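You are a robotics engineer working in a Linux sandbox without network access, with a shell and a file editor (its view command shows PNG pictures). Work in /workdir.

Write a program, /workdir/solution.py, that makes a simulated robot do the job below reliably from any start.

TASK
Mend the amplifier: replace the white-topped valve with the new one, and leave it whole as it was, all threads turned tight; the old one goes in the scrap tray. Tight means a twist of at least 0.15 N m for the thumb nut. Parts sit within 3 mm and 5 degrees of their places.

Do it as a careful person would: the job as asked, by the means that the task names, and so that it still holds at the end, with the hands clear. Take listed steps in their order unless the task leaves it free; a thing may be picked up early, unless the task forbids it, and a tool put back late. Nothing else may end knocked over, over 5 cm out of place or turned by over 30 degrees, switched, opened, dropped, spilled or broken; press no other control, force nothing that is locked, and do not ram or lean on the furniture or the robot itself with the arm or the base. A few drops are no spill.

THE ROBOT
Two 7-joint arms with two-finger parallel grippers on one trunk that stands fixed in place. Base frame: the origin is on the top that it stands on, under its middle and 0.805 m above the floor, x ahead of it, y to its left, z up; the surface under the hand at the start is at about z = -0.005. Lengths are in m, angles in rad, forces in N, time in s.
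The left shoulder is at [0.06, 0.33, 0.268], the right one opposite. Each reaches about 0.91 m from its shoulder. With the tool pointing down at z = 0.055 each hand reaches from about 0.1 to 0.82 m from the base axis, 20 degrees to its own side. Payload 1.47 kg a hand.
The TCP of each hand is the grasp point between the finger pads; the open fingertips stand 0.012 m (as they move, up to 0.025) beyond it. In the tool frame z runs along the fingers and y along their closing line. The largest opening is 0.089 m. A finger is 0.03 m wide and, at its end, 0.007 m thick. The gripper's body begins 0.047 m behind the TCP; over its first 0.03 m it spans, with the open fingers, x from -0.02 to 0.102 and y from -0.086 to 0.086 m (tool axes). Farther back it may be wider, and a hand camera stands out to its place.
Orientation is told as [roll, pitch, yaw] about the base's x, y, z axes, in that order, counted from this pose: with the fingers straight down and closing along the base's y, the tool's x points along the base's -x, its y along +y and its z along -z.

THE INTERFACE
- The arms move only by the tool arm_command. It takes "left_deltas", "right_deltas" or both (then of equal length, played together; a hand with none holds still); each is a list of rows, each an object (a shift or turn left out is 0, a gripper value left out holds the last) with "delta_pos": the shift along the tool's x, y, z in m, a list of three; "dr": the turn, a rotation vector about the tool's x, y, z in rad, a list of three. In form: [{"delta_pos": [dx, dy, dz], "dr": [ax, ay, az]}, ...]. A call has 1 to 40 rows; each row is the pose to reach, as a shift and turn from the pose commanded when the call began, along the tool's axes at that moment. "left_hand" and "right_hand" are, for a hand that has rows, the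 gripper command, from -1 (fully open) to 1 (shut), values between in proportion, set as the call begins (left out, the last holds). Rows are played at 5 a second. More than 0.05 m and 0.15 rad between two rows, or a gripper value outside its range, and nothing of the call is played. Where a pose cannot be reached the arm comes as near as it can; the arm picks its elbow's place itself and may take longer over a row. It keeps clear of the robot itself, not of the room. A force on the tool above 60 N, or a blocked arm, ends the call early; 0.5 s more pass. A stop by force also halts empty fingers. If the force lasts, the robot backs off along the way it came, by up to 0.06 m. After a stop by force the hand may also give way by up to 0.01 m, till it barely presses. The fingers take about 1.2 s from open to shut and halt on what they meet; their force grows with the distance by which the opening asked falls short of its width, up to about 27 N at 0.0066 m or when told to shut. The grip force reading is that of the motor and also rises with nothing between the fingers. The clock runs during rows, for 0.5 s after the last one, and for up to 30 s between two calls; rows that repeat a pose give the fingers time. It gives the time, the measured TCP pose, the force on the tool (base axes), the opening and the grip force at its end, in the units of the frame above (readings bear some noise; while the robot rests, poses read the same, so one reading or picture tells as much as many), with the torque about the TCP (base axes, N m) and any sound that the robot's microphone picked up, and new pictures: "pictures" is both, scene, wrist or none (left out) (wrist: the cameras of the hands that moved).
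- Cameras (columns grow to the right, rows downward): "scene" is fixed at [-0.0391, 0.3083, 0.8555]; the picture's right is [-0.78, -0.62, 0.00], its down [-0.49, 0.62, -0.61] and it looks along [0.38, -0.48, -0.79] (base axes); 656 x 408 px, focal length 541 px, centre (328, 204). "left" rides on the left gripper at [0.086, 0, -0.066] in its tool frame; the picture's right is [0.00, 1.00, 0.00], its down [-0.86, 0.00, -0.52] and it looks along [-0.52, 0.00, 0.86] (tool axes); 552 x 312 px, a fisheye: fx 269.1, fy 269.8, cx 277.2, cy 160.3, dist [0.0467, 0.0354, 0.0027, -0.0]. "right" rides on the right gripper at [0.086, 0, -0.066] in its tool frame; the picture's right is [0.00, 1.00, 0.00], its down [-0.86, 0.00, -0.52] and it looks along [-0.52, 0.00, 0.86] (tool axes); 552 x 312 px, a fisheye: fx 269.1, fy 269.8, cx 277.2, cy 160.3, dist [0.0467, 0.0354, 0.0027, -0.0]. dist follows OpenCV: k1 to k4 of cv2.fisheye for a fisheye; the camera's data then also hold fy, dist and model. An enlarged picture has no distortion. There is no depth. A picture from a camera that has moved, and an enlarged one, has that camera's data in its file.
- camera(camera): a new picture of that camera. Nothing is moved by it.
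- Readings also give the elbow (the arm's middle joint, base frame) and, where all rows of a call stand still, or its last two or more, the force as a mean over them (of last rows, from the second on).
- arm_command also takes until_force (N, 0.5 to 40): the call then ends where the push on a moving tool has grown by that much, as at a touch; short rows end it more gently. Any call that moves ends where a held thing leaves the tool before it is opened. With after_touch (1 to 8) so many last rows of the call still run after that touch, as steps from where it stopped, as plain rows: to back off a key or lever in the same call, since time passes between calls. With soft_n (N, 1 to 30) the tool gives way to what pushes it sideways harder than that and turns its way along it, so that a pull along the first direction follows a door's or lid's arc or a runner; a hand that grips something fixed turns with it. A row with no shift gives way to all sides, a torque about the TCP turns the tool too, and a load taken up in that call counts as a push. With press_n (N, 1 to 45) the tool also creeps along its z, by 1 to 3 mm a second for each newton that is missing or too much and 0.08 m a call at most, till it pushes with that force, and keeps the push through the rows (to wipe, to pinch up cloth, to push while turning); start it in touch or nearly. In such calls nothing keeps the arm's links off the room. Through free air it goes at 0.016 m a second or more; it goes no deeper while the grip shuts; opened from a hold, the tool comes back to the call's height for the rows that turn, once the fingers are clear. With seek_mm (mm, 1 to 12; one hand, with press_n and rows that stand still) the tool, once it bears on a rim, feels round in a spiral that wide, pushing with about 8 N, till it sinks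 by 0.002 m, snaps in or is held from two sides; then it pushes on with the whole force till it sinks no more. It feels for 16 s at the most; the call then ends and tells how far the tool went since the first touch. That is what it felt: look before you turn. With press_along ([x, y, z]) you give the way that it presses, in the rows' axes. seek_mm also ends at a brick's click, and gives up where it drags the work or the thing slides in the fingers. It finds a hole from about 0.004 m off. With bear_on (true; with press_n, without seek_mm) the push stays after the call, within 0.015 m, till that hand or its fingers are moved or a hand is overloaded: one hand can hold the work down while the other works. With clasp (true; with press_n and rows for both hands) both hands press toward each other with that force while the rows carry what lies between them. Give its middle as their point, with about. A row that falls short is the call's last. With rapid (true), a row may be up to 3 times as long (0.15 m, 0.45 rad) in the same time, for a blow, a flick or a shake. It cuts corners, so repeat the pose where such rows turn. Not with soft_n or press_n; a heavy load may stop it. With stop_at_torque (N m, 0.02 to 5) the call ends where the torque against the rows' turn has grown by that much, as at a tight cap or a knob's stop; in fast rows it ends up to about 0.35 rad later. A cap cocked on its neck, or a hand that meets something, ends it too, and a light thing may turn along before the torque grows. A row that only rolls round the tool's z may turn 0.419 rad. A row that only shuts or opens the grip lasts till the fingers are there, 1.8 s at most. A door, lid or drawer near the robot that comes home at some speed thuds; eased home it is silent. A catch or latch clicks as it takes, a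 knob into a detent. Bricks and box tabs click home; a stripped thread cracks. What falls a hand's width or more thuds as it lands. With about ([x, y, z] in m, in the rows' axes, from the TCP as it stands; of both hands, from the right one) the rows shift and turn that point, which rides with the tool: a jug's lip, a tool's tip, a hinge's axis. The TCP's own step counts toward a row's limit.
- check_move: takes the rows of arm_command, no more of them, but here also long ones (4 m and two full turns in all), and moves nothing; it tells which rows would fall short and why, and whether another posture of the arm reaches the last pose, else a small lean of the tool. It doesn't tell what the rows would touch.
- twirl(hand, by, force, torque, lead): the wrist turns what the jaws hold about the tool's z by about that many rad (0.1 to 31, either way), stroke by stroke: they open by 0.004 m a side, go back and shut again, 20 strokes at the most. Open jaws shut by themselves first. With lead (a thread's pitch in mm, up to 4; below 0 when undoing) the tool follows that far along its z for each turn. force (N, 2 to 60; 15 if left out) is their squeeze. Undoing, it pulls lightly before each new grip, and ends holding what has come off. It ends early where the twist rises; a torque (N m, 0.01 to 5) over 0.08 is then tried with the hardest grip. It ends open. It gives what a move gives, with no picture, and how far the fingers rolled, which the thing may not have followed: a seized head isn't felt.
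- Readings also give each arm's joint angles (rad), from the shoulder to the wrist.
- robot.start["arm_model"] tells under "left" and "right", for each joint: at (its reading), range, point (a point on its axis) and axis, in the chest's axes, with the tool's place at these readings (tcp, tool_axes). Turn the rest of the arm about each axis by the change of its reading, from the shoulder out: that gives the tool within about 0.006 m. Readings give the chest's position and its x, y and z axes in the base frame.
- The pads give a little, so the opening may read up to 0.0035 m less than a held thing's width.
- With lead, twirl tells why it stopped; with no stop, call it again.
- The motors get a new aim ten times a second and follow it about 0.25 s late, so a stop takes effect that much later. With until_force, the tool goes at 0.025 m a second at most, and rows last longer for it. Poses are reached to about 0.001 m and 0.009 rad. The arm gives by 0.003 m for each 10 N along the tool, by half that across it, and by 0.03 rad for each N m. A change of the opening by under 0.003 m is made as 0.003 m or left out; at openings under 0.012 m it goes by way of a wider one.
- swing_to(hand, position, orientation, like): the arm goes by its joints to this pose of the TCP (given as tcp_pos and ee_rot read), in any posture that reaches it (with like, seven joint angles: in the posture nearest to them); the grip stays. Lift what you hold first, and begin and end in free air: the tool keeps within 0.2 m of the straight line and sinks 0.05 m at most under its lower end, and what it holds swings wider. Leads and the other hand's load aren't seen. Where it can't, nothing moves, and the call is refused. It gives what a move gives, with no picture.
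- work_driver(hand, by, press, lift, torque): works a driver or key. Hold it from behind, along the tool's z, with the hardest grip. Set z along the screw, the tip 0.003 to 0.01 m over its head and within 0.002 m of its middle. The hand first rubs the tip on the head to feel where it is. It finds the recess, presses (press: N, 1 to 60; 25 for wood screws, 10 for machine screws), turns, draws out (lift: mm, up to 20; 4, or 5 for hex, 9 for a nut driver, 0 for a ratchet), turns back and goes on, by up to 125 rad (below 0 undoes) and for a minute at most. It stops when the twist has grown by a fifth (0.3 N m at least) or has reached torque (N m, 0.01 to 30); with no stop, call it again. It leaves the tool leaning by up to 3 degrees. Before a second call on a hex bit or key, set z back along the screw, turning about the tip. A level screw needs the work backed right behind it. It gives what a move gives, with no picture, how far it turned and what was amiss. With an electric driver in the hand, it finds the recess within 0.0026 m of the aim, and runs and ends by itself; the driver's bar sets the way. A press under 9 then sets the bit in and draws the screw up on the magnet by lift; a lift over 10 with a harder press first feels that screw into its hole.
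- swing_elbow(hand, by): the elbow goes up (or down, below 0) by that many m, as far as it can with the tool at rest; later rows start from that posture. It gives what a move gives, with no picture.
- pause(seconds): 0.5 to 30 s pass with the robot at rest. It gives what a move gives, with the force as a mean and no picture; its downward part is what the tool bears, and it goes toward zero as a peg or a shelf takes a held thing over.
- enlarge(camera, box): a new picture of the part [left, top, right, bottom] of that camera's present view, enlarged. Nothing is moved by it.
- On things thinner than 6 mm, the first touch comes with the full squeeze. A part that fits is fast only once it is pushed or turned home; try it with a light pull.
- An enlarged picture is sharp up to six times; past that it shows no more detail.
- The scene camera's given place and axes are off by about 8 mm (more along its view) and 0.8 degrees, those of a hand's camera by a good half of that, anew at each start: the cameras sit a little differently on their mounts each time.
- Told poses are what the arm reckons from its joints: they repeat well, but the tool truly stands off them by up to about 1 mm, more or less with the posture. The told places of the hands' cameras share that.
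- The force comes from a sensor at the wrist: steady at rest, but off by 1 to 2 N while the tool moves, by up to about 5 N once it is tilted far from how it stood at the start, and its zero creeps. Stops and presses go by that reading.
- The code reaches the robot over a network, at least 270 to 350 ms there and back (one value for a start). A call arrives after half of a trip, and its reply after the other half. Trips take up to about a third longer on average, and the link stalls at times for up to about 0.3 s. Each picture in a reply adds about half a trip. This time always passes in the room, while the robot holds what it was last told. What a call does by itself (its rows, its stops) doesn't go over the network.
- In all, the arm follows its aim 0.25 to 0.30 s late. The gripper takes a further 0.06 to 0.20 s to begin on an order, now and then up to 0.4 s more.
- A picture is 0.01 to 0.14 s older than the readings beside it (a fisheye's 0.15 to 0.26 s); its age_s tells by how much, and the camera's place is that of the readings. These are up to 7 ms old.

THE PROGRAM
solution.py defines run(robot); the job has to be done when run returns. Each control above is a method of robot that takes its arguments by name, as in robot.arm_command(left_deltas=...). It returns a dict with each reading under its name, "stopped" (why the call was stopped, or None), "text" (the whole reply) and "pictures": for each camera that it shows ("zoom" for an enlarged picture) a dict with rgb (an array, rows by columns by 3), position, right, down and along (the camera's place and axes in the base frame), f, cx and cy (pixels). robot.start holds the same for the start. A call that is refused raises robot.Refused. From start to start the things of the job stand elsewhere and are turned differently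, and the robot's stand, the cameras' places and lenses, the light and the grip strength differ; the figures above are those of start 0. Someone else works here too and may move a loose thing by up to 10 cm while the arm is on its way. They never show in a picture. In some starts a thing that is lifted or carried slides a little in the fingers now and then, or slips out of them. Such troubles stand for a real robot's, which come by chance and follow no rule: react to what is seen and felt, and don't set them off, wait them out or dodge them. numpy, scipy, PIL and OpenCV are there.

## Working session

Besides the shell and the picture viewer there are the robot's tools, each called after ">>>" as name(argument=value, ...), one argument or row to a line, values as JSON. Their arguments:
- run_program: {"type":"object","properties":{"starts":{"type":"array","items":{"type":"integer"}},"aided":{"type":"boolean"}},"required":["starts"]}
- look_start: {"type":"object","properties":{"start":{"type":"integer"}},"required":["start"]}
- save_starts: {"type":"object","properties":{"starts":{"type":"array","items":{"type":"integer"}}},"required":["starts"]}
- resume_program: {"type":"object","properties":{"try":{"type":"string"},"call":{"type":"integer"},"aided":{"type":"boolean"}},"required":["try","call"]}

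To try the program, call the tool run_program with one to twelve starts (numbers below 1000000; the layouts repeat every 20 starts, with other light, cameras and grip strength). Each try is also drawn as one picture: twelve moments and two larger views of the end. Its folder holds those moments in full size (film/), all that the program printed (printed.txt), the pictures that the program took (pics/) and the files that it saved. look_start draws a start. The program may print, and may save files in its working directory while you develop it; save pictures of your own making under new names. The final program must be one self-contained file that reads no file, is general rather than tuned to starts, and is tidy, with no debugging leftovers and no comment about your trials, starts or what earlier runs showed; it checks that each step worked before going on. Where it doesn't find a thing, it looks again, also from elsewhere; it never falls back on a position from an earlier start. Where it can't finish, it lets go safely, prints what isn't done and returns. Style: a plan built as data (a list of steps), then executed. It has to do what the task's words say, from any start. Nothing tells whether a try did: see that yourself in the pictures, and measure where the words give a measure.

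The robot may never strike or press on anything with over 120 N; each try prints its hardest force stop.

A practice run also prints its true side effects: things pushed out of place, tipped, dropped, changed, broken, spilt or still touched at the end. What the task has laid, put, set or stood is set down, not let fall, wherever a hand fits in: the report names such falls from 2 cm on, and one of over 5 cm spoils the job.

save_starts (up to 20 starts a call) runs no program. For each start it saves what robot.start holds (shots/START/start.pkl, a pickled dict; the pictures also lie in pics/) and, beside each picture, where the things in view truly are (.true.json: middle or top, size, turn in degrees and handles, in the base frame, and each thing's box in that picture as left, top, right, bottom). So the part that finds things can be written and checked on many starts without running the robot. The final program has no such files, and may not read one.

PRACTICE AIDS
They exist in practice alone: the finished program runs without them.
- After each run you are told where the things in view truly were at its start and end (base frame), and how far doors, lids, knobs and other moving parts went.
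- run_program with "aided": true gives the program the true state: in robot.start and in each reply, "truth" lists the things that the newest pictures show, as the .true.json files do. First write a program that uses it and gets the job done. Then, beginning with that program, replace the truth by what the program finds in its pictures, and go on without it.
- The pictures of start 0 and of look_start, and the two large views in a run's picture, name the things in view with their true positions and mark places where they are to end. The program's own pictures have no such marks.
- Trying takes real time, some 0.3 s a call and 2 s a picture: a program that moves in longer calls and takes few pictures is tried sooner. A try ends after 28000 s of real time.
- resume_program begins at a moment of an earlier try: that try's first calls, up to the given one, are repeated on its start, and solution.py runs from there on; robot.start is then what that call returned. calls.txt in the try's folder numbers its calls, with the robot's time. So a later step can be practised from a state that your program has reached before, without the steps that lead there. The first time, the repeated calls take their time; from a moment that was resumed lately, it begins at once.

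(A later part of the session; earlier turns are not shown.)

>>> run_program(
  starts=[145,148,150,131,139,157,162,163,164,166],
  aided=true,
)

```text
start 145: the program ran to its end; ended at 572 s after 265 calls; force stops 0; side effects: va amp was pushed out of place; picture: runs/020_start145/film.png
truly, at the start (base frame, m): valve cage middle [0.307, 0.136, 0.088], turned -96.0 degrees; preamp valve middle [0.312, 0.18, 0.072], turned -96.0 degrees; mains valve middle [0.302, 0.092, 0.076], turned -96.0 degrees; new valve middle [0.213, -0.06, 0.01], turned 27.0 degrees; thumb nut middle [0.316, 0.218, 0.14], turned -96.0 degrees; thumb nut middle [0.298, 0.055, 0.14], turned -96.0 degrees; white-topped valve middle [0.307, 0.136, 0.079], turned -96.0 degrees; scrap tray top [0.226, -0.143, 0.004], turned 169.0 degrees; amplifier leaflet middle [0.56, -0.037, 0.134], turned -100.0 degrees; amplifier middle [0.337, 0.133, 0.072], turned -96.0 degrees; bench tuner switch middle [0.542, 0.388, 0.035], turned to -0.0 degrees (shut 0.0, open 50.0); amplifier board middle [0.291, 0.128, 0.005], turned -96.0 degrees; scrap tray middle [0.226, -0.143, 0.012], turned 169.0 degrees; open wax tin middle [0.355, -0.311, 0.001], turned -96.0 degrees
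truly, at the end (base frame, m): keeper bar middle [0.412, 0.479, 0.043], turned 1.0 degrees; valve cage middle [0.358, 0.704, 0.036], turned -6.0 degrees; preamp valve middle [0.325, 0.444, 0.07], turned 2.0 degrees; mains valve middle [0.413, 0.448, 0.074], turned 2.0 degrees; new valve middle [0.215, -0.059, 0.01], turned 27.0 degrees; thumb nut middle [0.412, 0.558, -0.003], turned 79.0 degrees; thumb nut middle [0.438, 0.56, -0.001], turned 169.0 degrees; white-topped valve middle [0.368, 0.446, 0.077], turned 2.0 degrees; scrap tray top [0.226, -0.143, 0.004], turned 169.0 degrees; amplifier board middle [0.291, 0.128, 0.005], turned -96.0 degrees; amplifier middle [0.367, 0.476, 0.069], turned 2.0 degrees; bench tuner switch middle [0.542, 0.388, 0.035], turned to -0.0 degrees (shut 0.0, open 50.0)
truly, parts that move: bench tuner switch turns from 0 (shut) to 50 (open) degrees: -0 at the start, -0 to -0 on the way, -0 at the end; battery tester test button slides from 0 (shut) to 4 (open) mm: -0 at the start, -0 to -0 on the way, -0 at the end; cloths drawer slides from 0 (shut) to 336 (open) mm: 0 at the start, 0 to 0 on the way, 0 at the end; height gauge switch turns from 0 (shut) to 50 (open) degrees: -0 at the start, -0 to -0 on the way, -0 at the end; height gauge slider slides from 0 (shut) to 58 (open) mm: 0 at the start, 0 to 0 on the way, 0 at the end
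Setback while trying to take the bar off: what was held slipped out
Setback while trying to take the bar off: test drop
Setback while trying to take the bar off: the bar is caught
Setback while trying to take the bar off: something stood in the way
Setback while trying to take the bar off: something stood in the way
Setback while trying to free the hands: something stood in the way
Not done: take the bar off; find the white-topped valve; put the old valve in the scrap tray; lay the new valve ready; plug the new valve in; put the bar on; put the cage on; set the right nut on; tighten the right nut; set the left nut on; tighten the left nut; see that the old valve is still in the tray; take the hands clear
calls 265 clock 571.8 wall 616 cpu 15

start 148: the program ran to its end; ended at 991 s after 590 calls; force stops 0; side effects: none; picture: runs/020_start148/film.png
truly, at the start (base frame, m): valve cage middle [0.318, 0.103, 0.09], turned -83.0 degrees; preamp valve middle [0.313, 0.147, 0.074], turned -83.0 degrees; mains valve middle [0.323, 0.06, 0.078], turned -83.0 degrees; new valve middle [0.222, -0.003, 0.012], turned 47.0 degrees; thumb nut middle [0.308, 0.185, 0.143], turned -8.0 degrees; thumb nut middle [0.327, 0.022, 0.142], turned -83.0 degrees; white-topped valve middle [0.318, 0.103, 0.081], turned -83.0 degrees; scrap tray top [0.368, -0.198, 0.005], turned -83.0 degrees; fret rubber middle [0.604, -0.131, 0.487], turned -77.0 degrees; guitar slide middle [0.551, 0.374, 0.502], turned -80.0 degrees; guitar slide middle [0.546, 0.432, 0.502], turned -85.0 degrees; punch stand middle [0.693, -0.21, 0.498], turned 101.0 degrees; amplifier middle [0.347, 0.107, 0.074], turned -83.0 degrees; guitar slide middle [0.538, 0.492, 0.502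], turned -84.0 degrees; amplifier leaflet middle [0.595, 0.04, 0.136], turned -80.0 degrees; amplifier board middle [0.304, 0.092, 0.007], turned -83.0 degrees
truly, at the end (base frame, m): keeper bar middle [0.367, 0.096, 0.055], turned -28.0 degrees; valve cage middle [0.244, 0.67, 0.038], turned 6.0 degrees; preamp valve middle [0.313, 0.148, 0.074], turned -83.0 degrees; mains valve middle [0.323, 0.06, 0.078], turned -83.0 degrees; new valve middle [0.224, -0.001, 0.012], turned 47.0 degrees; thumb nut middle [0.377, 0.373, 0.008], turned 164.0 degrees; thumb nut middle [0.382, 0.333, 0.008], turned -89.0 degrees; white-topped valve middle [0.318, 0.104, 0.081], turned -83.0 degrees; scrap tray top [0.368, -0.197, 0.005], turned -83.0 degrees; guitar slide middle [0.568, 0.255, 0.502], turned -84.0 degrees; guitar slide middle [0.561, 0.312, 0.502], turned -81.0 degrees; fret file middle [0.571, 0.109, 0.48], turned -78.0 degrees; guitar slide middle [0.551, 0.374, 0.502], turned -80.0 degrees; guitar slide middle [0.546, 0.432, 0.502], turned -85.0 degrees; guitar slide middle [0.619, 0.319, 0.502], turned -83.0 degrees; amplifier middle [0.348, 0.107, 0.074], turned -83.0 degrees
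truly, parts that move: bench tuner switch turns from 0 (shut) to 50 (open) degrees: -0 at the start, -0 to -0 on the way, -0 at the end; battery tester test button slides from 0 (shut) to 4 (open) mm: -0 at the start, -0 to -0 on the way, -0 at the end; strings drawer slides from 0 (shut) to 336 (open) mm: 0 at the start, 0 to 0 on the way, 0 at the end; height gauge switch turns from 0 (shut) to 50 (open) degrees: -0 at the start, -0 to -0 on the way, -0 at the end; height gauge slider slides from 0 (shut) to 58 (open) mm: 0 at the start, 0 to 0 on the way, 0 at the end
Setback while trying to take the bar off: test drop
Setback while trying to take the bar off: the fingers did not get hold of the bar
Setback while trying to take the bar off: the fingers did not get hold of the bar
Setback while trying to take the bar off: the fingers did not get hold of the bar
Setback while trying to take the bar off: the fingers did not get hold of the bar
Not done: take the bar off; find the white-topped valve; put the old valve in the scrap tray; lay the new valve ready; plug the new valve in; put the bar on; put the cage on; set the right nut on; tighten the right nut; set the left nut on; tighten the left nut; see that the old valve is still in the tray; take the hands clear
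calls 590 clock 991.1 wall 924 cpu 40

start 150: the program ran to its end; ended at 1856 s after 897 calls; force stops 0; side effects: none; picture: runs/020_start150/film.png
truly, at the start (base frame, m): valve cage middle [0.341, 0.165, 0.092], turned -89.0 degrees; preamp valve middle [0.34, 0.209, 0.075], turned -89.0 degrees; mains valve middle [0.341, 0.121, 0.08], turned -89.0 degrees; new valve middle [0.253, 0.064, 0.014], turned 84.0 degrees; thumb nut middle [0.339, 0.247, 0.144], turned -89.0 degrees; thumb nut middle [0.342, 0.083, 0.144], turned -89.0 degrees; white-topped valve middle [0.341, 0.165, 0.082], turned -89.0 degrees; scrap tray top [0.303, -0.125, 0.007], turned -111.0 degrees; fret rubber middle [0.591, -0.185, 0.509], turned -94.0 degrees; fret file middle [0.58, 0.089, 0.482], turned -96.0 degrees; punch stand middle [0.671, -0.196, 0.5], turned 82.0 degrees; guitar slide middle [0.605, 0.29, 0.504], turned -90.0 degrees; guitar slide middle [0.604, 0.348, 0.504], turned -87.0 degrees; guitar slide middle [0.6, 0.41, 0.504], turned -86.0 degrees; guitar slide middle [0.665, 0.291, 0.504], turned -90.0 degrees; guitar slide middle [0.662, 0.349, 0.504], turned -89.0 degrees
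truly, at the end (base frame, m): keeper bar middle [0.341, 0.164, 0.118], turned -89.0 degrees; valve cage middle [0.342, 0.165, 0.092], turned -89.0 degrees; preamp valve middle [0.341, 0.209, 0.075], turned -89.0 degrees; mains valve middle [0.342, 0.121, 0.08], turned -89.0 degrees; new valve middle [0.34, 0.164, 0.083], turned -150.0 degrees; thumb nut middle [0.34, 0.247, 0.144], turned 67.0 degrees; thumb nut middle [0.343, 0.083, 0.144], turned 72.0 degrees; white-topped valve middle [0.301, -0.122, 0.018], turned 100.0 degrees; scrap tray top [0.304, -0.125, 0.007], turned -111.0 degrees; fret file middle [0.58, 0.089, 0.482], turned -96.0 degrees; guitar slide middle [0.605, 0.29, 0.504], turned -90.0 degrees; amplifier middle [0.371, 0.165, 0.076], turned -89.0 degrees; guitar slide middle [0.604, 0.348, 0.504], turned -87.0 degrees; guitar slide middle [0.6, 0.41, 0.504], turned -86.0 degrees; amplifier board middle [0.327, 0.155, 0.009], turned -89.0 degrees; guitar slide middle [0.665, 0.291, 0.504], turned -90.0 degrees
truly, parts that move: bench tuner switch turns from 0 (shut) to 50 (open) degrees: -0 at the start, -0 to -0 on the way, -0 at the end; battery tester test button slides from 0 (shut) to 4 (open) mm: -0 at the start, -0 to -0 on the way, -0 at the end; height gauge switch turns from 0 (shut) to 50 (open) degrees: -0 at the start, -0 to -0 on the way, -0 at the end; height gauge slider slides from 0 (shut) to 58 (open) mm: 0 at the start, 0 to 0 on the way, 0 at the end
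Setback while trying to take the bar off: test drop
Setback while trying to put the bar on: the bar is not home
Setback while trying to put the bar on: the bar is not home
Setback while trying to put the bar on: the bar is not home
Setback while trying to put the bar on: the bar is not home
The amplifier is mended and the old valve is in the scrap tray.
calls 897 clock 1856.3 wall 1985 cpu 69

start 131: the program ran to its end; ended at 1361 s after 642 calls; force stops 0; side effects: none; picture: runs/020_start131/film.png
truly, at the start (base frame, m): valve cage middle [0.298, 0.076, 0.09], turned -86.0 degrees; preamp valve middle [0.295, 0.12, 0.074], turned -86.0 degrees; mains valve middle [0.302, 0.032, 0.078], turned -86.0 degrees; new valve middle [0.181, -0.097, 0.012], turned 10.0 degrees; thumb nut middle [0.292, 0.158, 0.143], turned -52.0 degrees; thumb nut middle [0.305, -0.006, 0.144], turned 60.0 degrees; white-topped valve middle [0.298, 0.076, 0.081], turned -86.0 degrees; scrap tray top [0.294, -0.208, 0.006], turned 165.0 degrees; scrap tray middle [0.294, -0.208, 0.014], turned 165.0 degrees; amplifier leaflet middle [0.564, -0.04, 0.136], turned -91.0 degrees; amplifier middle [0.328, 0.078, 0.074], turned -86.0 degrees; open wax tin middle [0.427, -0.355, 0.003], turned -86.0 degrees; felt polishing block middle [0.268, -0.368, 0.011], turned -86.0 degrees; amplifier board middle [0.284, 0.065, 0.007], turned -86.0 degrees; bench tuner switch middle [0.484, 0.366, 0.037], turned to -0.0 degrees (shut 0.0, open 50.0); polishing cloth middle [0.594, -0.329, -0.003], its own corners [[0.532, -0.275, -0.006], [0.531, -0.282, -0.005], [0.534, -0.282, -0.003], [0.541, -0.277, -0.002]], 28% lying open
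truly, at the end (base frame, m): keeper bar middle [0.3, 0.076, 0.117], turned -86.0 degrees; valve cage middle [0.299, 0.075, 0.09], turned -85.0 degrees; preamp valve middle [0.295, 0.12, 0.074], turned -86.0 degrees; mains valve middle [0.302, 0.032, 0.078], turned -86.0 degrees; new valve middle [0.3, 0.076, 0.081], turned -145.0 degrees; thumb nut middle [0.292, 0.158, 0.142], turned 64.0 degrees; thumb nut middle [0.305, -0.006, 0.142], turned -125.0 degrees; white-topped valve middle [0.296, -0.212, 0.016], turned 80.0 degrees; scrap tray top [0.294, -0.208, 0.006], turned 165.0 degrees; amplifier middle [0.329, 0.078, 0.074], turned -86.0 degrees; bench tuner switch middle [0.484, 0.366, 0.037], turned to -0.0 degrees (shut 0.0, open 50.0); amplifier board middle [0.285, 0.065, 0.007], turned -86.0 degrees; felt polishing block middle [0.268, -0.368, 0.011], turned -86.0 degrees
truly, parts that move: bench tuner switch turns from 0 (shut) to 50 (open) degrees: -0 at the start, -0 to -0 on the way, -0 at the end; battery tester test button slides from 0 (shut) to 4 (open) mm: -0 at the start, -0 to -0 on the way, -0 at the end; cloths drawer slides from 0 (shut) to 336 (open) mm: 31.4 at the start, 31.4 to 31.4 on the way, 31.4 at the end; height gauge switch turns from 0 (shut) to 50 (open) degrees: -0 at the start, -0 to -0 on the way, -0 at the end; height gauge slider slides from 0 (shut) to 58 (open) mm: 0 at the start, 0 to 0 on the way, 0 at the end
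Setback while trying to take the bar off: test drop
Setback while trying to put the bar on: the fingers met something
The amplifier is mended and the old valve is in the scrap tray.
calls 642 clock 1361.0 wall 1575 cpu 52

start 139: the program ran to its end; ended at 1305 s after 600 calls; force stops 0; side effects: none; picture: runs/020_start139/film.png
truly, at the start (base frame, m): valve cage middle [0.294, 0.05, 0.088], turned -86.0 degrees; preamp valve middle [0.29, 0.093, 0.071], turned -86.0 degrees; new valve middle [0.233, -0.035, 0.01], turned -25.0 degrees; thumb nut middle [0.288, 0.131, 0.141], turned -111.0 degrees; thumb nut middle [0.3, -0.032, 0.141], turned 57.0 degrees; white-topped valve middle [0.294, 0.05, 0.078], turned -86.0 degrees; scrap tray top [0.323, -0.21, 0.003], turned -67.0 degrees; fret file middle [0.549, 0.044, 0.478], turned -85.0 degrees; fret rubber middle [0.552, -0.256, 0.483], turned -92.0 degrees; guitar slide middle [0.61, 0.194, 0.5], turned -87.0 degrees; guitar slide middle [0.537, 0.368, 0.5], turned -87.0 degrees; punch stand middle [0.651, -0.299, 0.496], turned 99.0 degrees; guitar slide middle [0.531, 0.428, 0.5], turned -87.0 degrees; amplifier leaflet middle [0.569, -0.057, 0.134], turned -87.0 degrees; scrap tray middle [0.323, -0.21, 0.012], turned -67.0 degrees; guitar slide middle [0.59, 0.433, 0.5], turned -86.0 degrees
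truly, at the end (base frame, m): keeper bar middle [0.295, 0.049, 0.114], turned -86.0 degrees; valve cage middle [0.294, 0.049, 0.088], turned -85.0 degrees; preamp valve middle [0.291, 0.093, 0.071], turned -86.0 degrees; mains valve middle [0.298, 0.005, 0.076], turned -86.0 degrees; new valve middle [0.295, 0.05, 0.079], turned -148.0 degrees; thumb nut middle [0.288, 0.131, 0.14], turned -78.0 degrees; thumb nut middle [0.3, -0.032, 0.14], turned -141.0 degrees; white-topped valve middle [0.327, -0.21, 0.014], turned 79.0 degrees; scrap tray top [0.323, -0.21, 0.003], turned -67.0 degrees; guitar slide middle [0.546, 0.247, 0.5], turned -84.0 degrees; guitar slide middle [0.539, 0.309, 0.5], turned -83.0 degrees; guitar slide middle [0.55, 0.19, 0.5], turned -86.0 degrees; guitar slide middle [0.537, 0.368, 0.5], turned -87.0 degrees; fret file middle [0.549, 0.044, 0.478], turned -85.0 degrees; guitar slide middle [0.531, 0.428, 0.5], turned -87.0 degrees; guitar slide middle [0.605, 0.252, 0.5], turned -86.0 degrees
truly, parts that move: bench tuner switch turns from 0 (shut) to 50 (open) degrees: -0 at the start, -0 to -0 on the way, -0 at the end; battery tester test button slides from 0 (shut) to 4 (open) mm: -0 at the start, -0 to -0 on the way, -0 at the end; height gauge switch turns from 0 (shut) to 50 (open) degrees: -0 at the start, -0 to -0 on the way, -0 at the end; height gauge slider slides from 0 (shut) to 58 (open) mm: 0 at the start, 0 to 0 on the way, 0 at the end
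Setback while trying to take the bar off: test drop
The amplifier is mended and the old valve is in the scrap tray.
calls 600 clock 1305.1 wall 1521 cpu 53

start 157: the program ran to its end; ended at 678 s after 486 calls; force stops 0; side effects: none; picture: runs/020_start157/film.png
truly, at the start (base frame, m): 
truly, at the end (base frame, m): keeper bar middle [0.162, 0.239, 0.011], turned -14.0 degrees; valve cage middle [0.337, 0.744, 0.045], turned -2.0 degrees; preamp valve middle [0.326, 0.217, 0.081], turned -92.0 degrees; mains valve middle [0.322, 0.129, 0.085], turned -92.0 degrees; new valve middle [0.19, -0.042, 0.019], turned 80.0 degrees; thumb nut middle [0.424, 0.428, 0.015], turned -77.0 degrees; thumb nut middle [0.423, 0.387, 0.015], turned -112.0 degrees; white-topped valve middle [0.324, 0.173, 0.088], turned -92.0 degrees; scrap tray top [0.364, -0.059, 0.013], turned -76.0 degrees; amplifier middle [0.354, 0.172, 0.081], turned -92.0 degrees; guitar slide middle [0.595, 0.283, 0.51], turned -93.0 degrees; guitar slide middle [0.597, 0.34, 0.51], turned -90.0 degrees; fret file middle [0.582, 0.064, 0.487], turned -98.0 degrees; guitar slide middle [0.597, 0.403, 0.51], turned -89.0 degrees; amplifier board middle [0.308, 0.164, 0.014], turned -92.0 degrees; guitar slide middle [0.655, 0.28, 0.51], turned -93.0 degrees
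truly, parts that move: bench tuner switch turns from 0 (shut) to 50 (open) degrees: -0 at the start, -0 to -0 on the way, -0 at the end; cloths drawer slides from 0 (shut) to 336 (open) mm: 38.6 at the start, 38.6 to 38.6 on the way, 38.6 at the end; battery tester test button slides from 0 (shut) to 4 (open) mm: -0 at the start, -0 to -0 on the way, -0 at the end; strings drawer slides from 0 (shut) to 336 (open) mm: 0 at the start, 0 to 0 on the way, 0 at the end; height gauge switch turns from 0 (shut) to 50 (open) degrees: -0 at the start, -0 to -0 on the way, -0 at the end; height gauge slider slides from 0 (shut) to 58 (open) mm: 0 at the start, 0 to 0 on the way, 0 at the end
Setback while trying to take the bar off: test drop
Setback while trying to take the bar off: the fingers did not get hold of the bar
Setback while trying to take the bar off: the fingers did not get hold of the bar
Setback while trying to take the bar off: the fingers did not get hold of the bar
Setback while trying to take the bar off: the fingers did not get hold of the bar
Not done: take the bar off; find the white-topped valve; put the old valve in the scrap tray; lay the new valve ready; plug the new valve in; put the bar on; put the cage on; set the right nut on; tighten the right nut; set the left nut on; tighten the left nut; see that the old valve is still in the tray; take the hands clear
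calls 486 clock 677.9 wall 655 cpu 19

start 162: the program ran to its end; ended at 1266 s after 579 calls; force stops 0; side effects: none; picture: runs/020_start162/film.png
truly, at the start (base frame, m): valve cage middle [0.299, 0.121, 0.092], turned -92.0 degrees; new valve middle [0.318, -0.04, 0.014], turned 82.0 degrees; thumb nut middle [0.302, 0.203, 0.144], turned -92.0 degrees; thumb nut middle [0.297, 0.04, 0.145], turned 117.0 degrees; scrap tray top [0.234, -0.164, 0.008], turned -94.0 degrees; amplifier leaflet middle [0.528, 0.008, 0.138], turned -96.0 degrees; scrap tray middle [0.234, -0.164, 0.016], turned -94.0 degrees; bench tuner switch middle [0.514, 0.391, 0.039], turned to -0.0 degrees (shut 0.0, open 50.0); amplifier middle [0.329, 0.121, 0.076], turned -92.0 degrees; open wax tin middle [0.383, -0.321, 0.005], turned -92.0 degrees; amplifier board middle [0.284, 0.112, 0.009], turned -92.0 degrees; felt polishing block middle [0.223, -0.317, 0.013], turned -92.0 degrees; polishing cloth middle [0.551, -0.313, -0.002], its own corners [[0.495, -0.252, -0.005], [0.493, -0.259, -0.003], [0.496, -0.259, -0.001], [0.504, -0.255, 0.0]], 28% lying open; battery tester test button middle [0.541, 0.537, 0.036], slid to -0.0 (shut 0.0, open 0.004)
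truly, at the end (base frame, m): keeper bar middle [0.3, 0.121, 0.119], turned -91.0 degrees; valve cage middle [0.3, 0.121, 0.092], turned -91.0 degrees; preamp valve middle [0.301, 0.165, 0.076], turned -92.0 degrees; mains valve middle [0.299, 0.078, 0.08], turned -92.0 degrees; new valve middle [0.3, 0.121, 0.083], turned -150.0 degrees; thumb nut middle [0.302, 0.203, 0.144], turned 70.0 degrees; thumb nut middle [0.298, 0.04, 0.144], turned 133.0 degrees; white-topped valve middle [0.237, -0.164, 0.018], turned 80.0 degrees; scrap tray top [0.234, -0.164, 0.008], turned -94.0 degrees; amplifier middle [0.33, 0.121, 0.076], turned -92.0 degrees; amplifier board middle [0.285, 0.112, 0.009], turned -92.0 degrees; bench tuner switch middle [0.514, 0.391, 0.039], turned to -0.0 degrees (shut 0.0, open 50.0); amplifier leaflet middle [0.528, 0.008, 0.138], turned -96.0 degrees
truly, parts that move: bench tuner switch turns from 0 (shut) to 50 (open) degrees: -0 at the start, -0 to -0 on the way, -0 at the end; battery tester test button slides from 0 (shut) to 4 (open) mm: -0 at the start, -0 to -0 on the way, -0 at the end; cloths drawer slides from 0 (shut) to 336 (open) mm: 34.8 at the start, 34.8 to 34.8 on the way, 34.8 at the end; height gauge switch turns from 0 (shut) to 50 (open) degrees: -0 at the start, -0 to -0 on the way, -0 at the end; height gauge slider slides from 0 (shut) to 58 (open) mm: 0 at the start, 0 to 0 on the way, 0 at the end
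Setback while trying to take the bar off: test drop
The amplifier is mended and the old valve is in the scrap tray.
calls 579 clock 1265.5 wall 1446 cpu 41

start 163: the program ran to its end; ended at 1398 s after 692 calls; force stops 0; side effects: none; picture: runs/020_start163/film.png
truly, at the start (base frame, m): valve cage middle [0.357, 0.126, 0.09], turned -93.0 degrees; preamp valve middle [0.359, 0.17, 0.074], turned -93.0 degrees; mains valve middle [0.355, 0.082, 0.078], turned -93.0 degrees; new valve middle [0.215, -0.069, 0.012], turned -8.0 degrees; thumb nut middle [0.361, 0.208, 0.143], turned 1.0 degrees; thumb nut middle [0.353, 0.044, 0.144], turned 177.0 degrees; white-topped valve middle [0.357, 0.126, 0.081], turned -93.0 degrees; scrap tray top [0.356, -0.18, 0.006], turned -93.0 degrees; fret rubber middle [0.591, -0.223, 0.485], turned -74.0 degrees; fret file middle [0.588, 0.029, 0.48], turned -100.0 degrees; guitar slide middle [0.629, 0.232, 0.503], turned -94.0 degrees; guitar slide middle [0.632, 0.29, 0.503], turned -91.0 degrees; punch stand middle [0.67, -0.231, 0.499], turned 83.0 degrees; bushing drift middle [0.677, -0.171, 0.546], turned 83.0 degrees; guitar slide middle [0.633, 0.353, 0.503], turned -90.0 degrees; pin punch middle [0.672, -0.211, 0.546], turned 83.0 degrees
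truly, at the end (base frame, m): keeper bar middle [0.356, 0.127, 0.117], turned -93.0 degrees; valve cage middle [0.357, 0.126, 0.09], turned -93.0 degrees; preamp valve middle [0.359, 0.17, 0.074], turned -93.0 degrees; mains valve middle [0.354, 0.082, 0.078], turned -93.0 degrees; new valve middle [0.357, 0.126, 0.081], turned -154.0 degrees; thumb nut middle [0.361, 0.208, 0.142], turned -1.0 degrees; thumb nut middle [0.352, 0.044, 0.142], turned -91.0 degrees; white-topped valve middle [0.362, -0.179, 0.016], turned 89.0 degrees; scrap tray top [0.356, -0.179, 0.006], turned -93.0 degrees; amplifier middle [0.387, 0.125, 0.074], turned -93.0 degrees; guitar slide middle [0.629, 0.232, 0.503], turned -94.0 degrees; guitar slide middle [0.632, 0.29, 0.503], turned -91.0 degrees; fret file middle [0.588, 0.029, 0.48], turned -100.0 degrees; guitar slide middle [0.633, 0.353, 0.503], turned -90.0 degrees; amplifier board middle [0.342, 0.117, 0.007], turned -93.0 degrees; guitar slide middle [0.638, 0.411, 0.503], turned -94.0 degrees
truly, parts that move: bench tuner switch turns from 0 (shut) to 50 (open) degrees: -0 at the start, -0 to -0 on the way, -0 at the end; cloths drawer slides from 0 (shut) to 336 (open) mm: 56.5 at the start, 56.5 to 56.5 on the way, 56.5 at the end; battery tester test button slides from 0 (shut) to 4 (open) mm: -0 at the start, -0 to -0 on the way, -0 at the end; height gauge switch turns from 0 (shut) to 50 (open) degrees: -0 at the start, -0 to -0 on the way, -0 at the end; strings drawer slides from 0 (shut) to 336 (open) mm: 57.7 at the start, 57.7 to 57.7 on the way, 57.7 at the end; height gauge slider slides from 0 (shut) to 58 (open) mm: 0 at the start, 0 to 0 on the way, 0 at the end
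Setback while trying to take the bar off: test drop
Setback while trying to put the bar on: the fingers met something
Setback while trying to put the bar on: the fingers met something
The amplifier is mended and the old valve is in the scrap tray.
calls 692 clock 1398.0 wall 1558 cpu 47

start 164: the program ran to its end; ended at 1368 s after 634 calls; force stops 0; side effects: none; picture: runs/020_start164/film.png
truly, at the start (base frame, m): valve cage middle [0.329, 0.145, 0.091], turned -96.0 degrees; preamp valve middle [0.333, 0.189, 0.075], turned -96.0 degrees; mains valve middle [0.324, 0.102, 0.079], turned -96.0 degrees; new valve middle [0.211, 0.003, 0.013], turned 55.0 degrees; thumb nut middle [0.337, 0.227, 0.144], turned -72.0 degrees; thumb nut middle [0.32, 0.064, 0.143], turned 22.0 degrees; white-topped valve middle [0.329, 0.145, 0.082], turned -96.0 degrees; scrap tray top [0.311, -0.159, 0.006], turned -96.0 degrees; punch stand middle [0.61, -0.196, 0.499], turned 89.0 degrees; amplifier leaflet middle [0.58, -0.001, 0.137], turned -95.0 degrees; scrap tray middle [0.311, -0.159, 0.015], turned -96.0 degrees; amplifier middle [0.358, 0.142, 0.075], turned -96.0 degrees; open wax tin middle [0.376, -0.302, 0.003], turned -96.0 degrees; amplifier board middle [0.313, 0.137, 0.008], turned -96.0 degrees; felt polishing block middle [0.217, -0.285, 0.011], turned -96.0 degrees; polishing cloth middle [0.544, -0.308, -0.003], its own corners [[0.493, -0.243, -0.006], [0.491, -0.25, -0.004], [0.494, -0.25, -0.002], [0.502, -0.246, -0.002]], 28% lying open
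truly, at the end (base frame, m): keeper bar middle [0.33, 0.145, 0.117], turned -96.0 degrees; valve cage middle [0.33, 0.146, 0.091], turned -97.0 degrees; preamp valve middle [0.334, 0.19, 0.075], turned -96.0 degrees; mains valve middle [0.324, 0.102, 0.079], turned -96.0 degrees; new valve middle [0.329, 0.146, 0.081], turned 174.0 degrees; thumb nut middle [0.338, 0.227, 0.143], turned -35.0 degrees; thumb nut middle [0.32, 0.064, 0.143], turned -75.0 degrees; white-topped valve middle [0.315, -0.157, 0.017], turned 88.0 degrees; scrap tray top [0.311, -0.159, 0.006], turned -96.0 degrees; amplifier middle [0.359, 0.143, 0.075], turned -96.0 degrees; amplifier board middle [0.313, 0.137, 0.008], turned -96.0 degrees; bench tuner switch middle [0.564, 0.397, 0.038], turned to -0.0 degrees (shut 0.0, open 50.0)
truly, parts that move: bench tuner switch turns from 0 (shut) to 50 (open) degrees: -0 at the start, -0 to -0 on the way, -0 at the end; battery tester test button slides from 0 (shut) to 4 (open) mm: -0 at the start, -0 to -0 on the way, -0 at the end; cloths drawer slides from 0 (shut) to 336 (open) mm: 0 at the start, 0 to 0 on the way, 0 at the end; height gauge switch turns from 0 (shut) to 50 (open) degrees: -0 at the start, -0 to -0 on the way, -0 at the end; strings drawer slides from 0 (shut) to 336 (open) mm: 0 at the start, 0 to 0 on the way, 0 at the end; height gauge slider slides from 0 (shut) to 58 (open) mm: 0 at the start, 0 to 0 on the way, 0 at the end
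Setback while trying to take the bar off: what was held slipped out
Setback while trying to take the bar off: test drop
Setback while trying to set the left nut on: what was held slipped out
The amplifier is mended and the old valve is in the scrap tray.
calls 634 clock 1368.0 wall 1552 cpu 49

start 166: the program ran to its end; ended at 1381 s after 647 calls; force stops 0; side effects: none; picture: runs/020_start166/film.png
truly, at the start (base frame, m): valve cage middle [0.315, 0.054, 0.092], turned -87.0 degrees; preamp valve middle [0.312, 0.098, 0.076], turned -87.0 degrees; new valve middle [0.264, -0.206, 0.014], turned 72.0 degrees; thumb nut middle [0.31, 0.136, 0.146], turned -147.0 degrees; thumb nut middle [0.319, -0.028, 0.145], turned -109.0 degrees; white-topped valve middle [0.315, 0.054, 0.083], turned -87.0 degrees; scrap tray top [0.368, -0.199, 0.008], turned -47.0 degrees; fret file middle [0.569, 0.011, 0.482], turned -90.0 degrees; guitar slide middle [0.574, 0.189, 0.505], turned -87.0 degrees; fret rubber middle [0.568, -0.255, 0.487], turned -75.0 degrees; guitar slide middle [0.571, 0.247, 0.505], turned -85.0 degrees; guitar slide middle [0.634, 0.192, 0.505], turned -88.0 degrees; guitar slide middle [0.564, 0.368, 0.505], turned -88.0 degrees; punch stand middle [0.66, -0.302, 0.501], turned 81.0 degrees; guitar slide middle [0.559, 0.428, 0.505], turned -88.0 degrees; amplifier middle [0.345, 0.056, 0.076], turned -87.0 degrees
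truly, at the end (base frame, m): keeper bar middle [0.315, 0.053, 0.119], turned -87.0 degrees; valve cage middle [0.315, 0.053, 0.092], turned -87.0 degrees; preamp valve middle [0.313, 0.097, 0.076], turned -87.0 degrees; mains valve middle [0.317, 0.01, 0.08], turned -87.0 degrees; new valve middle [0.315, 0.054, 0.083], turned -150.0 degrees; thumb nut middle [0.311, 0.135, 0.144], turned 84.0 degrees; thumb nut middle [0.319, -0.028, 0.144], turned -43.0 degrees; white-topped valve middle [0.372, -0.198, 0.018], turned 89.0 degrees; scrap tray top [0.369, -0.2, 0.008], turned -47.0 degrees; guitar slide middle [0.571, 0.247, 0.505], turned -85.0 degrees; guitar slide middle [0.565, 0.309, 0.505], turned -84.0 degrees; guitar slide middle [0.574, 0.189, 0.505], turned -87.0 degrees; guitar slide middle [0.564, 0.368, 0.505], turned -88.0 degrees; guitar slide middle [0.559, 0.428, 0.505], turned -88.0 degrees; fret file middle [0.569, 0.011, 0.482], turned -90.0 degrees; guitar slide middle [0.629, 0.25, 0.505], turned -87.0 degrees
truly, parts that move: bench tuner switch turns from 0 (shut) to 50 (open) degrees: -0 at the start, -0 to -0 on the way, -0 at the end; battery tester test button slides from 0 (shut) to 4 (open) mm: -0 at the start, -0 to -0 on the way, -0 at the end; height gauge switch turns from 0 (shut) to 50 (open) degrees: -0 at the start, -0 to -0 on the way, -0 at the end; height gauge slider slides from 0 (shut) to 58 (open) mm: 0 at the start, 0 to 0 on the way, 0 at the end
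Setback while trying to take the bar off: test drop
Setback while trying to put the bar on: what was held slipped out
The amplifier is mended and the old valve is in the scrap tray.
calls 647 clock 1380.5 wall 1547 cpu 54
```

```bash
cd /workdir && for s in 145 148 150 131 139 157 162 163 164 166; do echo "== $s"; grep -h "DROP\|trace\|SETBACK" runs/020_start$s/notes.txt | cut -c1-130 | awk '!/trace/ || n++<3' | head -9; done
```

```text
== 145
[188 441.5] SETBACK take the bar off what was held slipped out
[204 463.4] trace 0.8579 [ 0.0008 -0.0006  0.1108] 0.0262 0.1359
[216 487.7] DROP bar share 0.0254 at [ 0.002 -0.04   0.158]
[218 489.6] DROP bar amp frame [0.002 0.001 0.134] -95.0 tilt 13 [0.111, 0.155]
[220 493.7] SETBACK take the bar off test drop
[236 515.0] trace 0.9429 [0.0033 0.0019 0.1395] 0.0434 -0.1891
[244 532.3] SETBACK take the bar off the bar is caught
[250 544.7] SETBACK take the bar off something stood in the way
[256 554.0] SETBACK take the bar off something stood in the way
== 148
[190 428.6] DROP bar share 0.0254 at [0.001 0.    0.196]
[192 430.5] DROP bar amp frame [ 0.047 -0.014  0.053] -28.0 tilt 90 [0.044, 0.066]
[194 434.7] SETBACK take the bar off test drop
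[209 455.6] trace 0.6483 [ 0.1129 -0.0542  0.034 ] 1.3765 0.9925
[221 472.6] trace 0.6171 [ 0.1071 -0.0438  0.0246] -0.1183 -0.9863
[235 492.2] trace 0.6312 [ 0.1104 -0.0546  0.0341] 1.1614 0.9943
[276 538.3] SETBACK take the bar off the fingers did not get hold of the bar
[379 683.5] SETBACK take the bar off the fingers did not get hold of the bar
[482 828.5] SETBACK take the bar off the fingers did not get hold of the bar
== 150
[194 457.9] DROP bar share 0.0254 at [0.001 0.001 0.196]
[196 459.8] DROP bar amp frame [0.008 0.014 0.054] -35.0 tilt 90 [0.046, 0.068]
[198 464.2] SETBACK take the bar off test drop
[213 484.9] trace 0.6423 [ 0.07   -0.0235  0.0342] 2.0921 0.9924
[225 502.5] trace 0.6234 [ 0.0602 -0.0133  0.0252] 0.2432 -0.9717
[239 522.7] trace 0.5983 [ 0.0617 -0.0158  0.0256] 0.2924 -0.9798
[413 905.6] SETBACK put the bar on the bar is not home
[483 1027.9] SETBACK put the bar on the bar is not home
[553 1148.5] SETBACK put the bar on the bar is not home
== 131
[179 395.6] DROP bar share 0.0254 at [-0.003  0.     0.197]
[181 397.5] DROP bar amp frame [-0.082 -0.032  0.037] 14.0 tilt 87 [-0.005, 0.084]
[183 401.6] SETBACK take the bar off test drop
[198 422.0] trace 0.9431 [-0.0863 -0.0317  0.0406] 1.7362 -0.4195
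[282 609.4] trace 0.8912 [0.0463 0.3245 0.003 ] 1.5762 -0.1345
[350 763.4] SETBACK put the bar on the fingers met something
[370 797.6] trace 0.9053 [0.046  0.3245 0.0015] 1.5733 -0.1103
== 139
[187 422.4] DROP bar share 0.0254 at [-0.     0.     0.197]
[189 424.4] DROP bar amp frame [0.045 0.003 0.101] -43.0 tilt 176 [0.091, 0.11]
[191 428.6] SETBACK take the bar off test drop
[206 450.1] trace 0.8679 [ 0.0515 -0.0019  0.1006] 0.7395 0.1392
== 157
[186 407.3] DROP bar share 0.0254 at [-0.001 -0.     0.199]
[188 409.2] DROP bar amp frame [-0.166  0.052  0.002] -10.0 tilt 175 [0.0, 0.022]
[190 413.2] SETBACK take the bar off test drop
[205 433.0] trace 0.8745 [-0.1999  0.0583  0.0028] 1.3599 -0.4363
[265 470.1] SETBACK take the bar off the fingers did not get hold of the bar
[281 497.5] trace 0.8949 [-0.1938  0.0575  0.005 ] 1.3735 -0.4007
[341 536.6] SETBACK take the bar off the fingers did not get hold of the bar
[357 564.5] trace 0.9022 [-0.1908  0.066   0.0052] 1.3232 -0.3963
[411 599.9] SETBACK take the bar off the fingers did not get hold of the bar
== 162
[198 435.4] DROP bar share 0.0254 at [0.002 0.    0.196]
[200 437.2] DROP bar amp frame [ 0.001 -0.001  0.113] -46.0 tilt 5 [0.103, 0.128]
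[202 441.3] SETBACK take the bar off test drop
[217 461.1] trace 0.9241 [ 0.0031 -0.0038  0.1163] 0.792 0.1143
== 163
[175 376.0] DROP bar share 0.0254 at [ 0.002 -0.001  0.195]
[177 377.9] DROP bar amp frame [0.018 0.01  0.054] -39.0 tilt 90 [0.045, 0.067]
[179 381.8] SETBACK take the bar off test drop
[194 401.1] trace 0.8323 [0.0214 0.0059 0.0629] 0.9469 0.112
[281 589.1] trace 0.9227 [0.0161 0.3236 0.0021] 1.5816 -0.1226
[343 717.3] SETBACK put the bar on the fingers met something
[363 750.7] trace 0.9354 [0.0159 0.3235 0.0034] 1.5788 -0.0994
[370 767.5] SETBACK put the bar on the fingers met something
== 164
[174 397.1] SETBACK take the bar off what was held slipped out
[190 418.1] trace 0.9213 [-0.1242  0.0008  0.0077] -0.0227 -0.0347
[205 447.8] DROP bar share 0.0254 at [-0.125  0.001  0.071]
[207 449.7] DROP bar amp frame [-0.125  0.001  0.003] -97.0 tilt 180 [0.002, 0.01]
[209 453.9] SETBACK take the bar off test drop
[225 478.1] trace 0.9441 [-0.1241  0.0006  0.0076] -0.0119 -0.0165
[523 1126.7] SETBACK set the left nut on what was held slipped out
== 166
[175 395.2] DROP bar share 0.0254 at [0.001 0.    0.195]
[177 397.1] DROP bar amp frame [0.008 0.015 0.054] -35.0 tilt 90 [0.047, 0.069]
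[179 401.2] SETBACK take the bar off test drop
[194 421.6] trace 0.9383 [0.0091 0.0145 0.0611] 0.9066 -0.0229
[277 608.8] trace 0.9499 [0.0298 0.3237 0.0056] 1.5701 -0.0642
[352 775.8] SETBACK put the bar on what was held slipped out
[371 802.8] trace 0.9485 [0.0303 0.3229 0.005 ] 1.5987 -0.0742
```

```bash
cd /workdir && for s in 145 164 166; do echo "== $s"; grep -h "] amp " runs/020_start$s/notes.txt | sed -n 3p; grep "   \. " runs/020_start$s/notes.txt | grep -B2 "left the tool" | sed 's/ e \[.*\] w/ w/; s/ F \[.*q \[[^]]*\]//' | cut -c1-150; done
```

```text
== 145
[32 62.7] amp [0.3072 0.1362 0.1462] -0.1063 -0.001 span 0.1638
[186 438.1]    . l [0.3066 0.1363 0.135 ] w 0.0357  
[187 439.8]    . l [0.3066 0.1363 0.135 ] w 0.0219  
[188 441.5]    . l [0.3066 0.1361 0.1595] w 0.0 {'until_force': 12} ['stopped in row 6 (left hand): the held thing left the tool; the commanded pose i
== 164
[32 62.4] amp [0.3291 0.1461 0.1499] -0.1086 0.0027 span 0.1641
[172 392.9]    . l [0.3289 0.147  0.1387] w 0.0221  ['head pan, tilt: [-0.014, 1.119]']
[173 395.6]    . l [0.3287 0.1471 0.1823] w 0.0221 {'until_force': 12} ['head pan, tilt: [-0.014, 1.119]']
[174 397.1]    . l [0.3288 0.147  0.1973] w 0.0  ['head pan, tilt: [-0.014, 1.119]', 'heard: thud', 'stopped in row 4 (left hand): the held thing left
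--
[521 1122.1]    . l [0.4476 0.3943 0.0303] w 0.0232  ['head pan, tilt: [-0.014, 1.119]']
[522 1124.0]    . l [0.4473 0.3942 0.0558] w 0.0232 {'until_force': 12} ['head pan, tilt: [-0.014, 1.119]']
[523 1126.7]    . l [0.4146 0.3438 0.2008] w 0.0  ['head pan, tilt: [-0.014, 1.119]', 'heard: thud', 'stopped in row 10 (left hand): the held thing le
== 166
[32 61.6] amp [0.3148 0.0545 0.1518] 0.0553 0.0036 span 0.164
[349 771.8]    . l [0.3252 0.3788 0.0304] w 0.022  
[350 773.7]    . l [0.3246 0.379  0.0559] w 0.022 {'until_force': 12} 
[352 775.8]    . l [0.3243 0.3836 0.2044] w 0.0  ['stopped in row 5 (left hand): the held thing left the tool; the commanded pose is now the measured 
```

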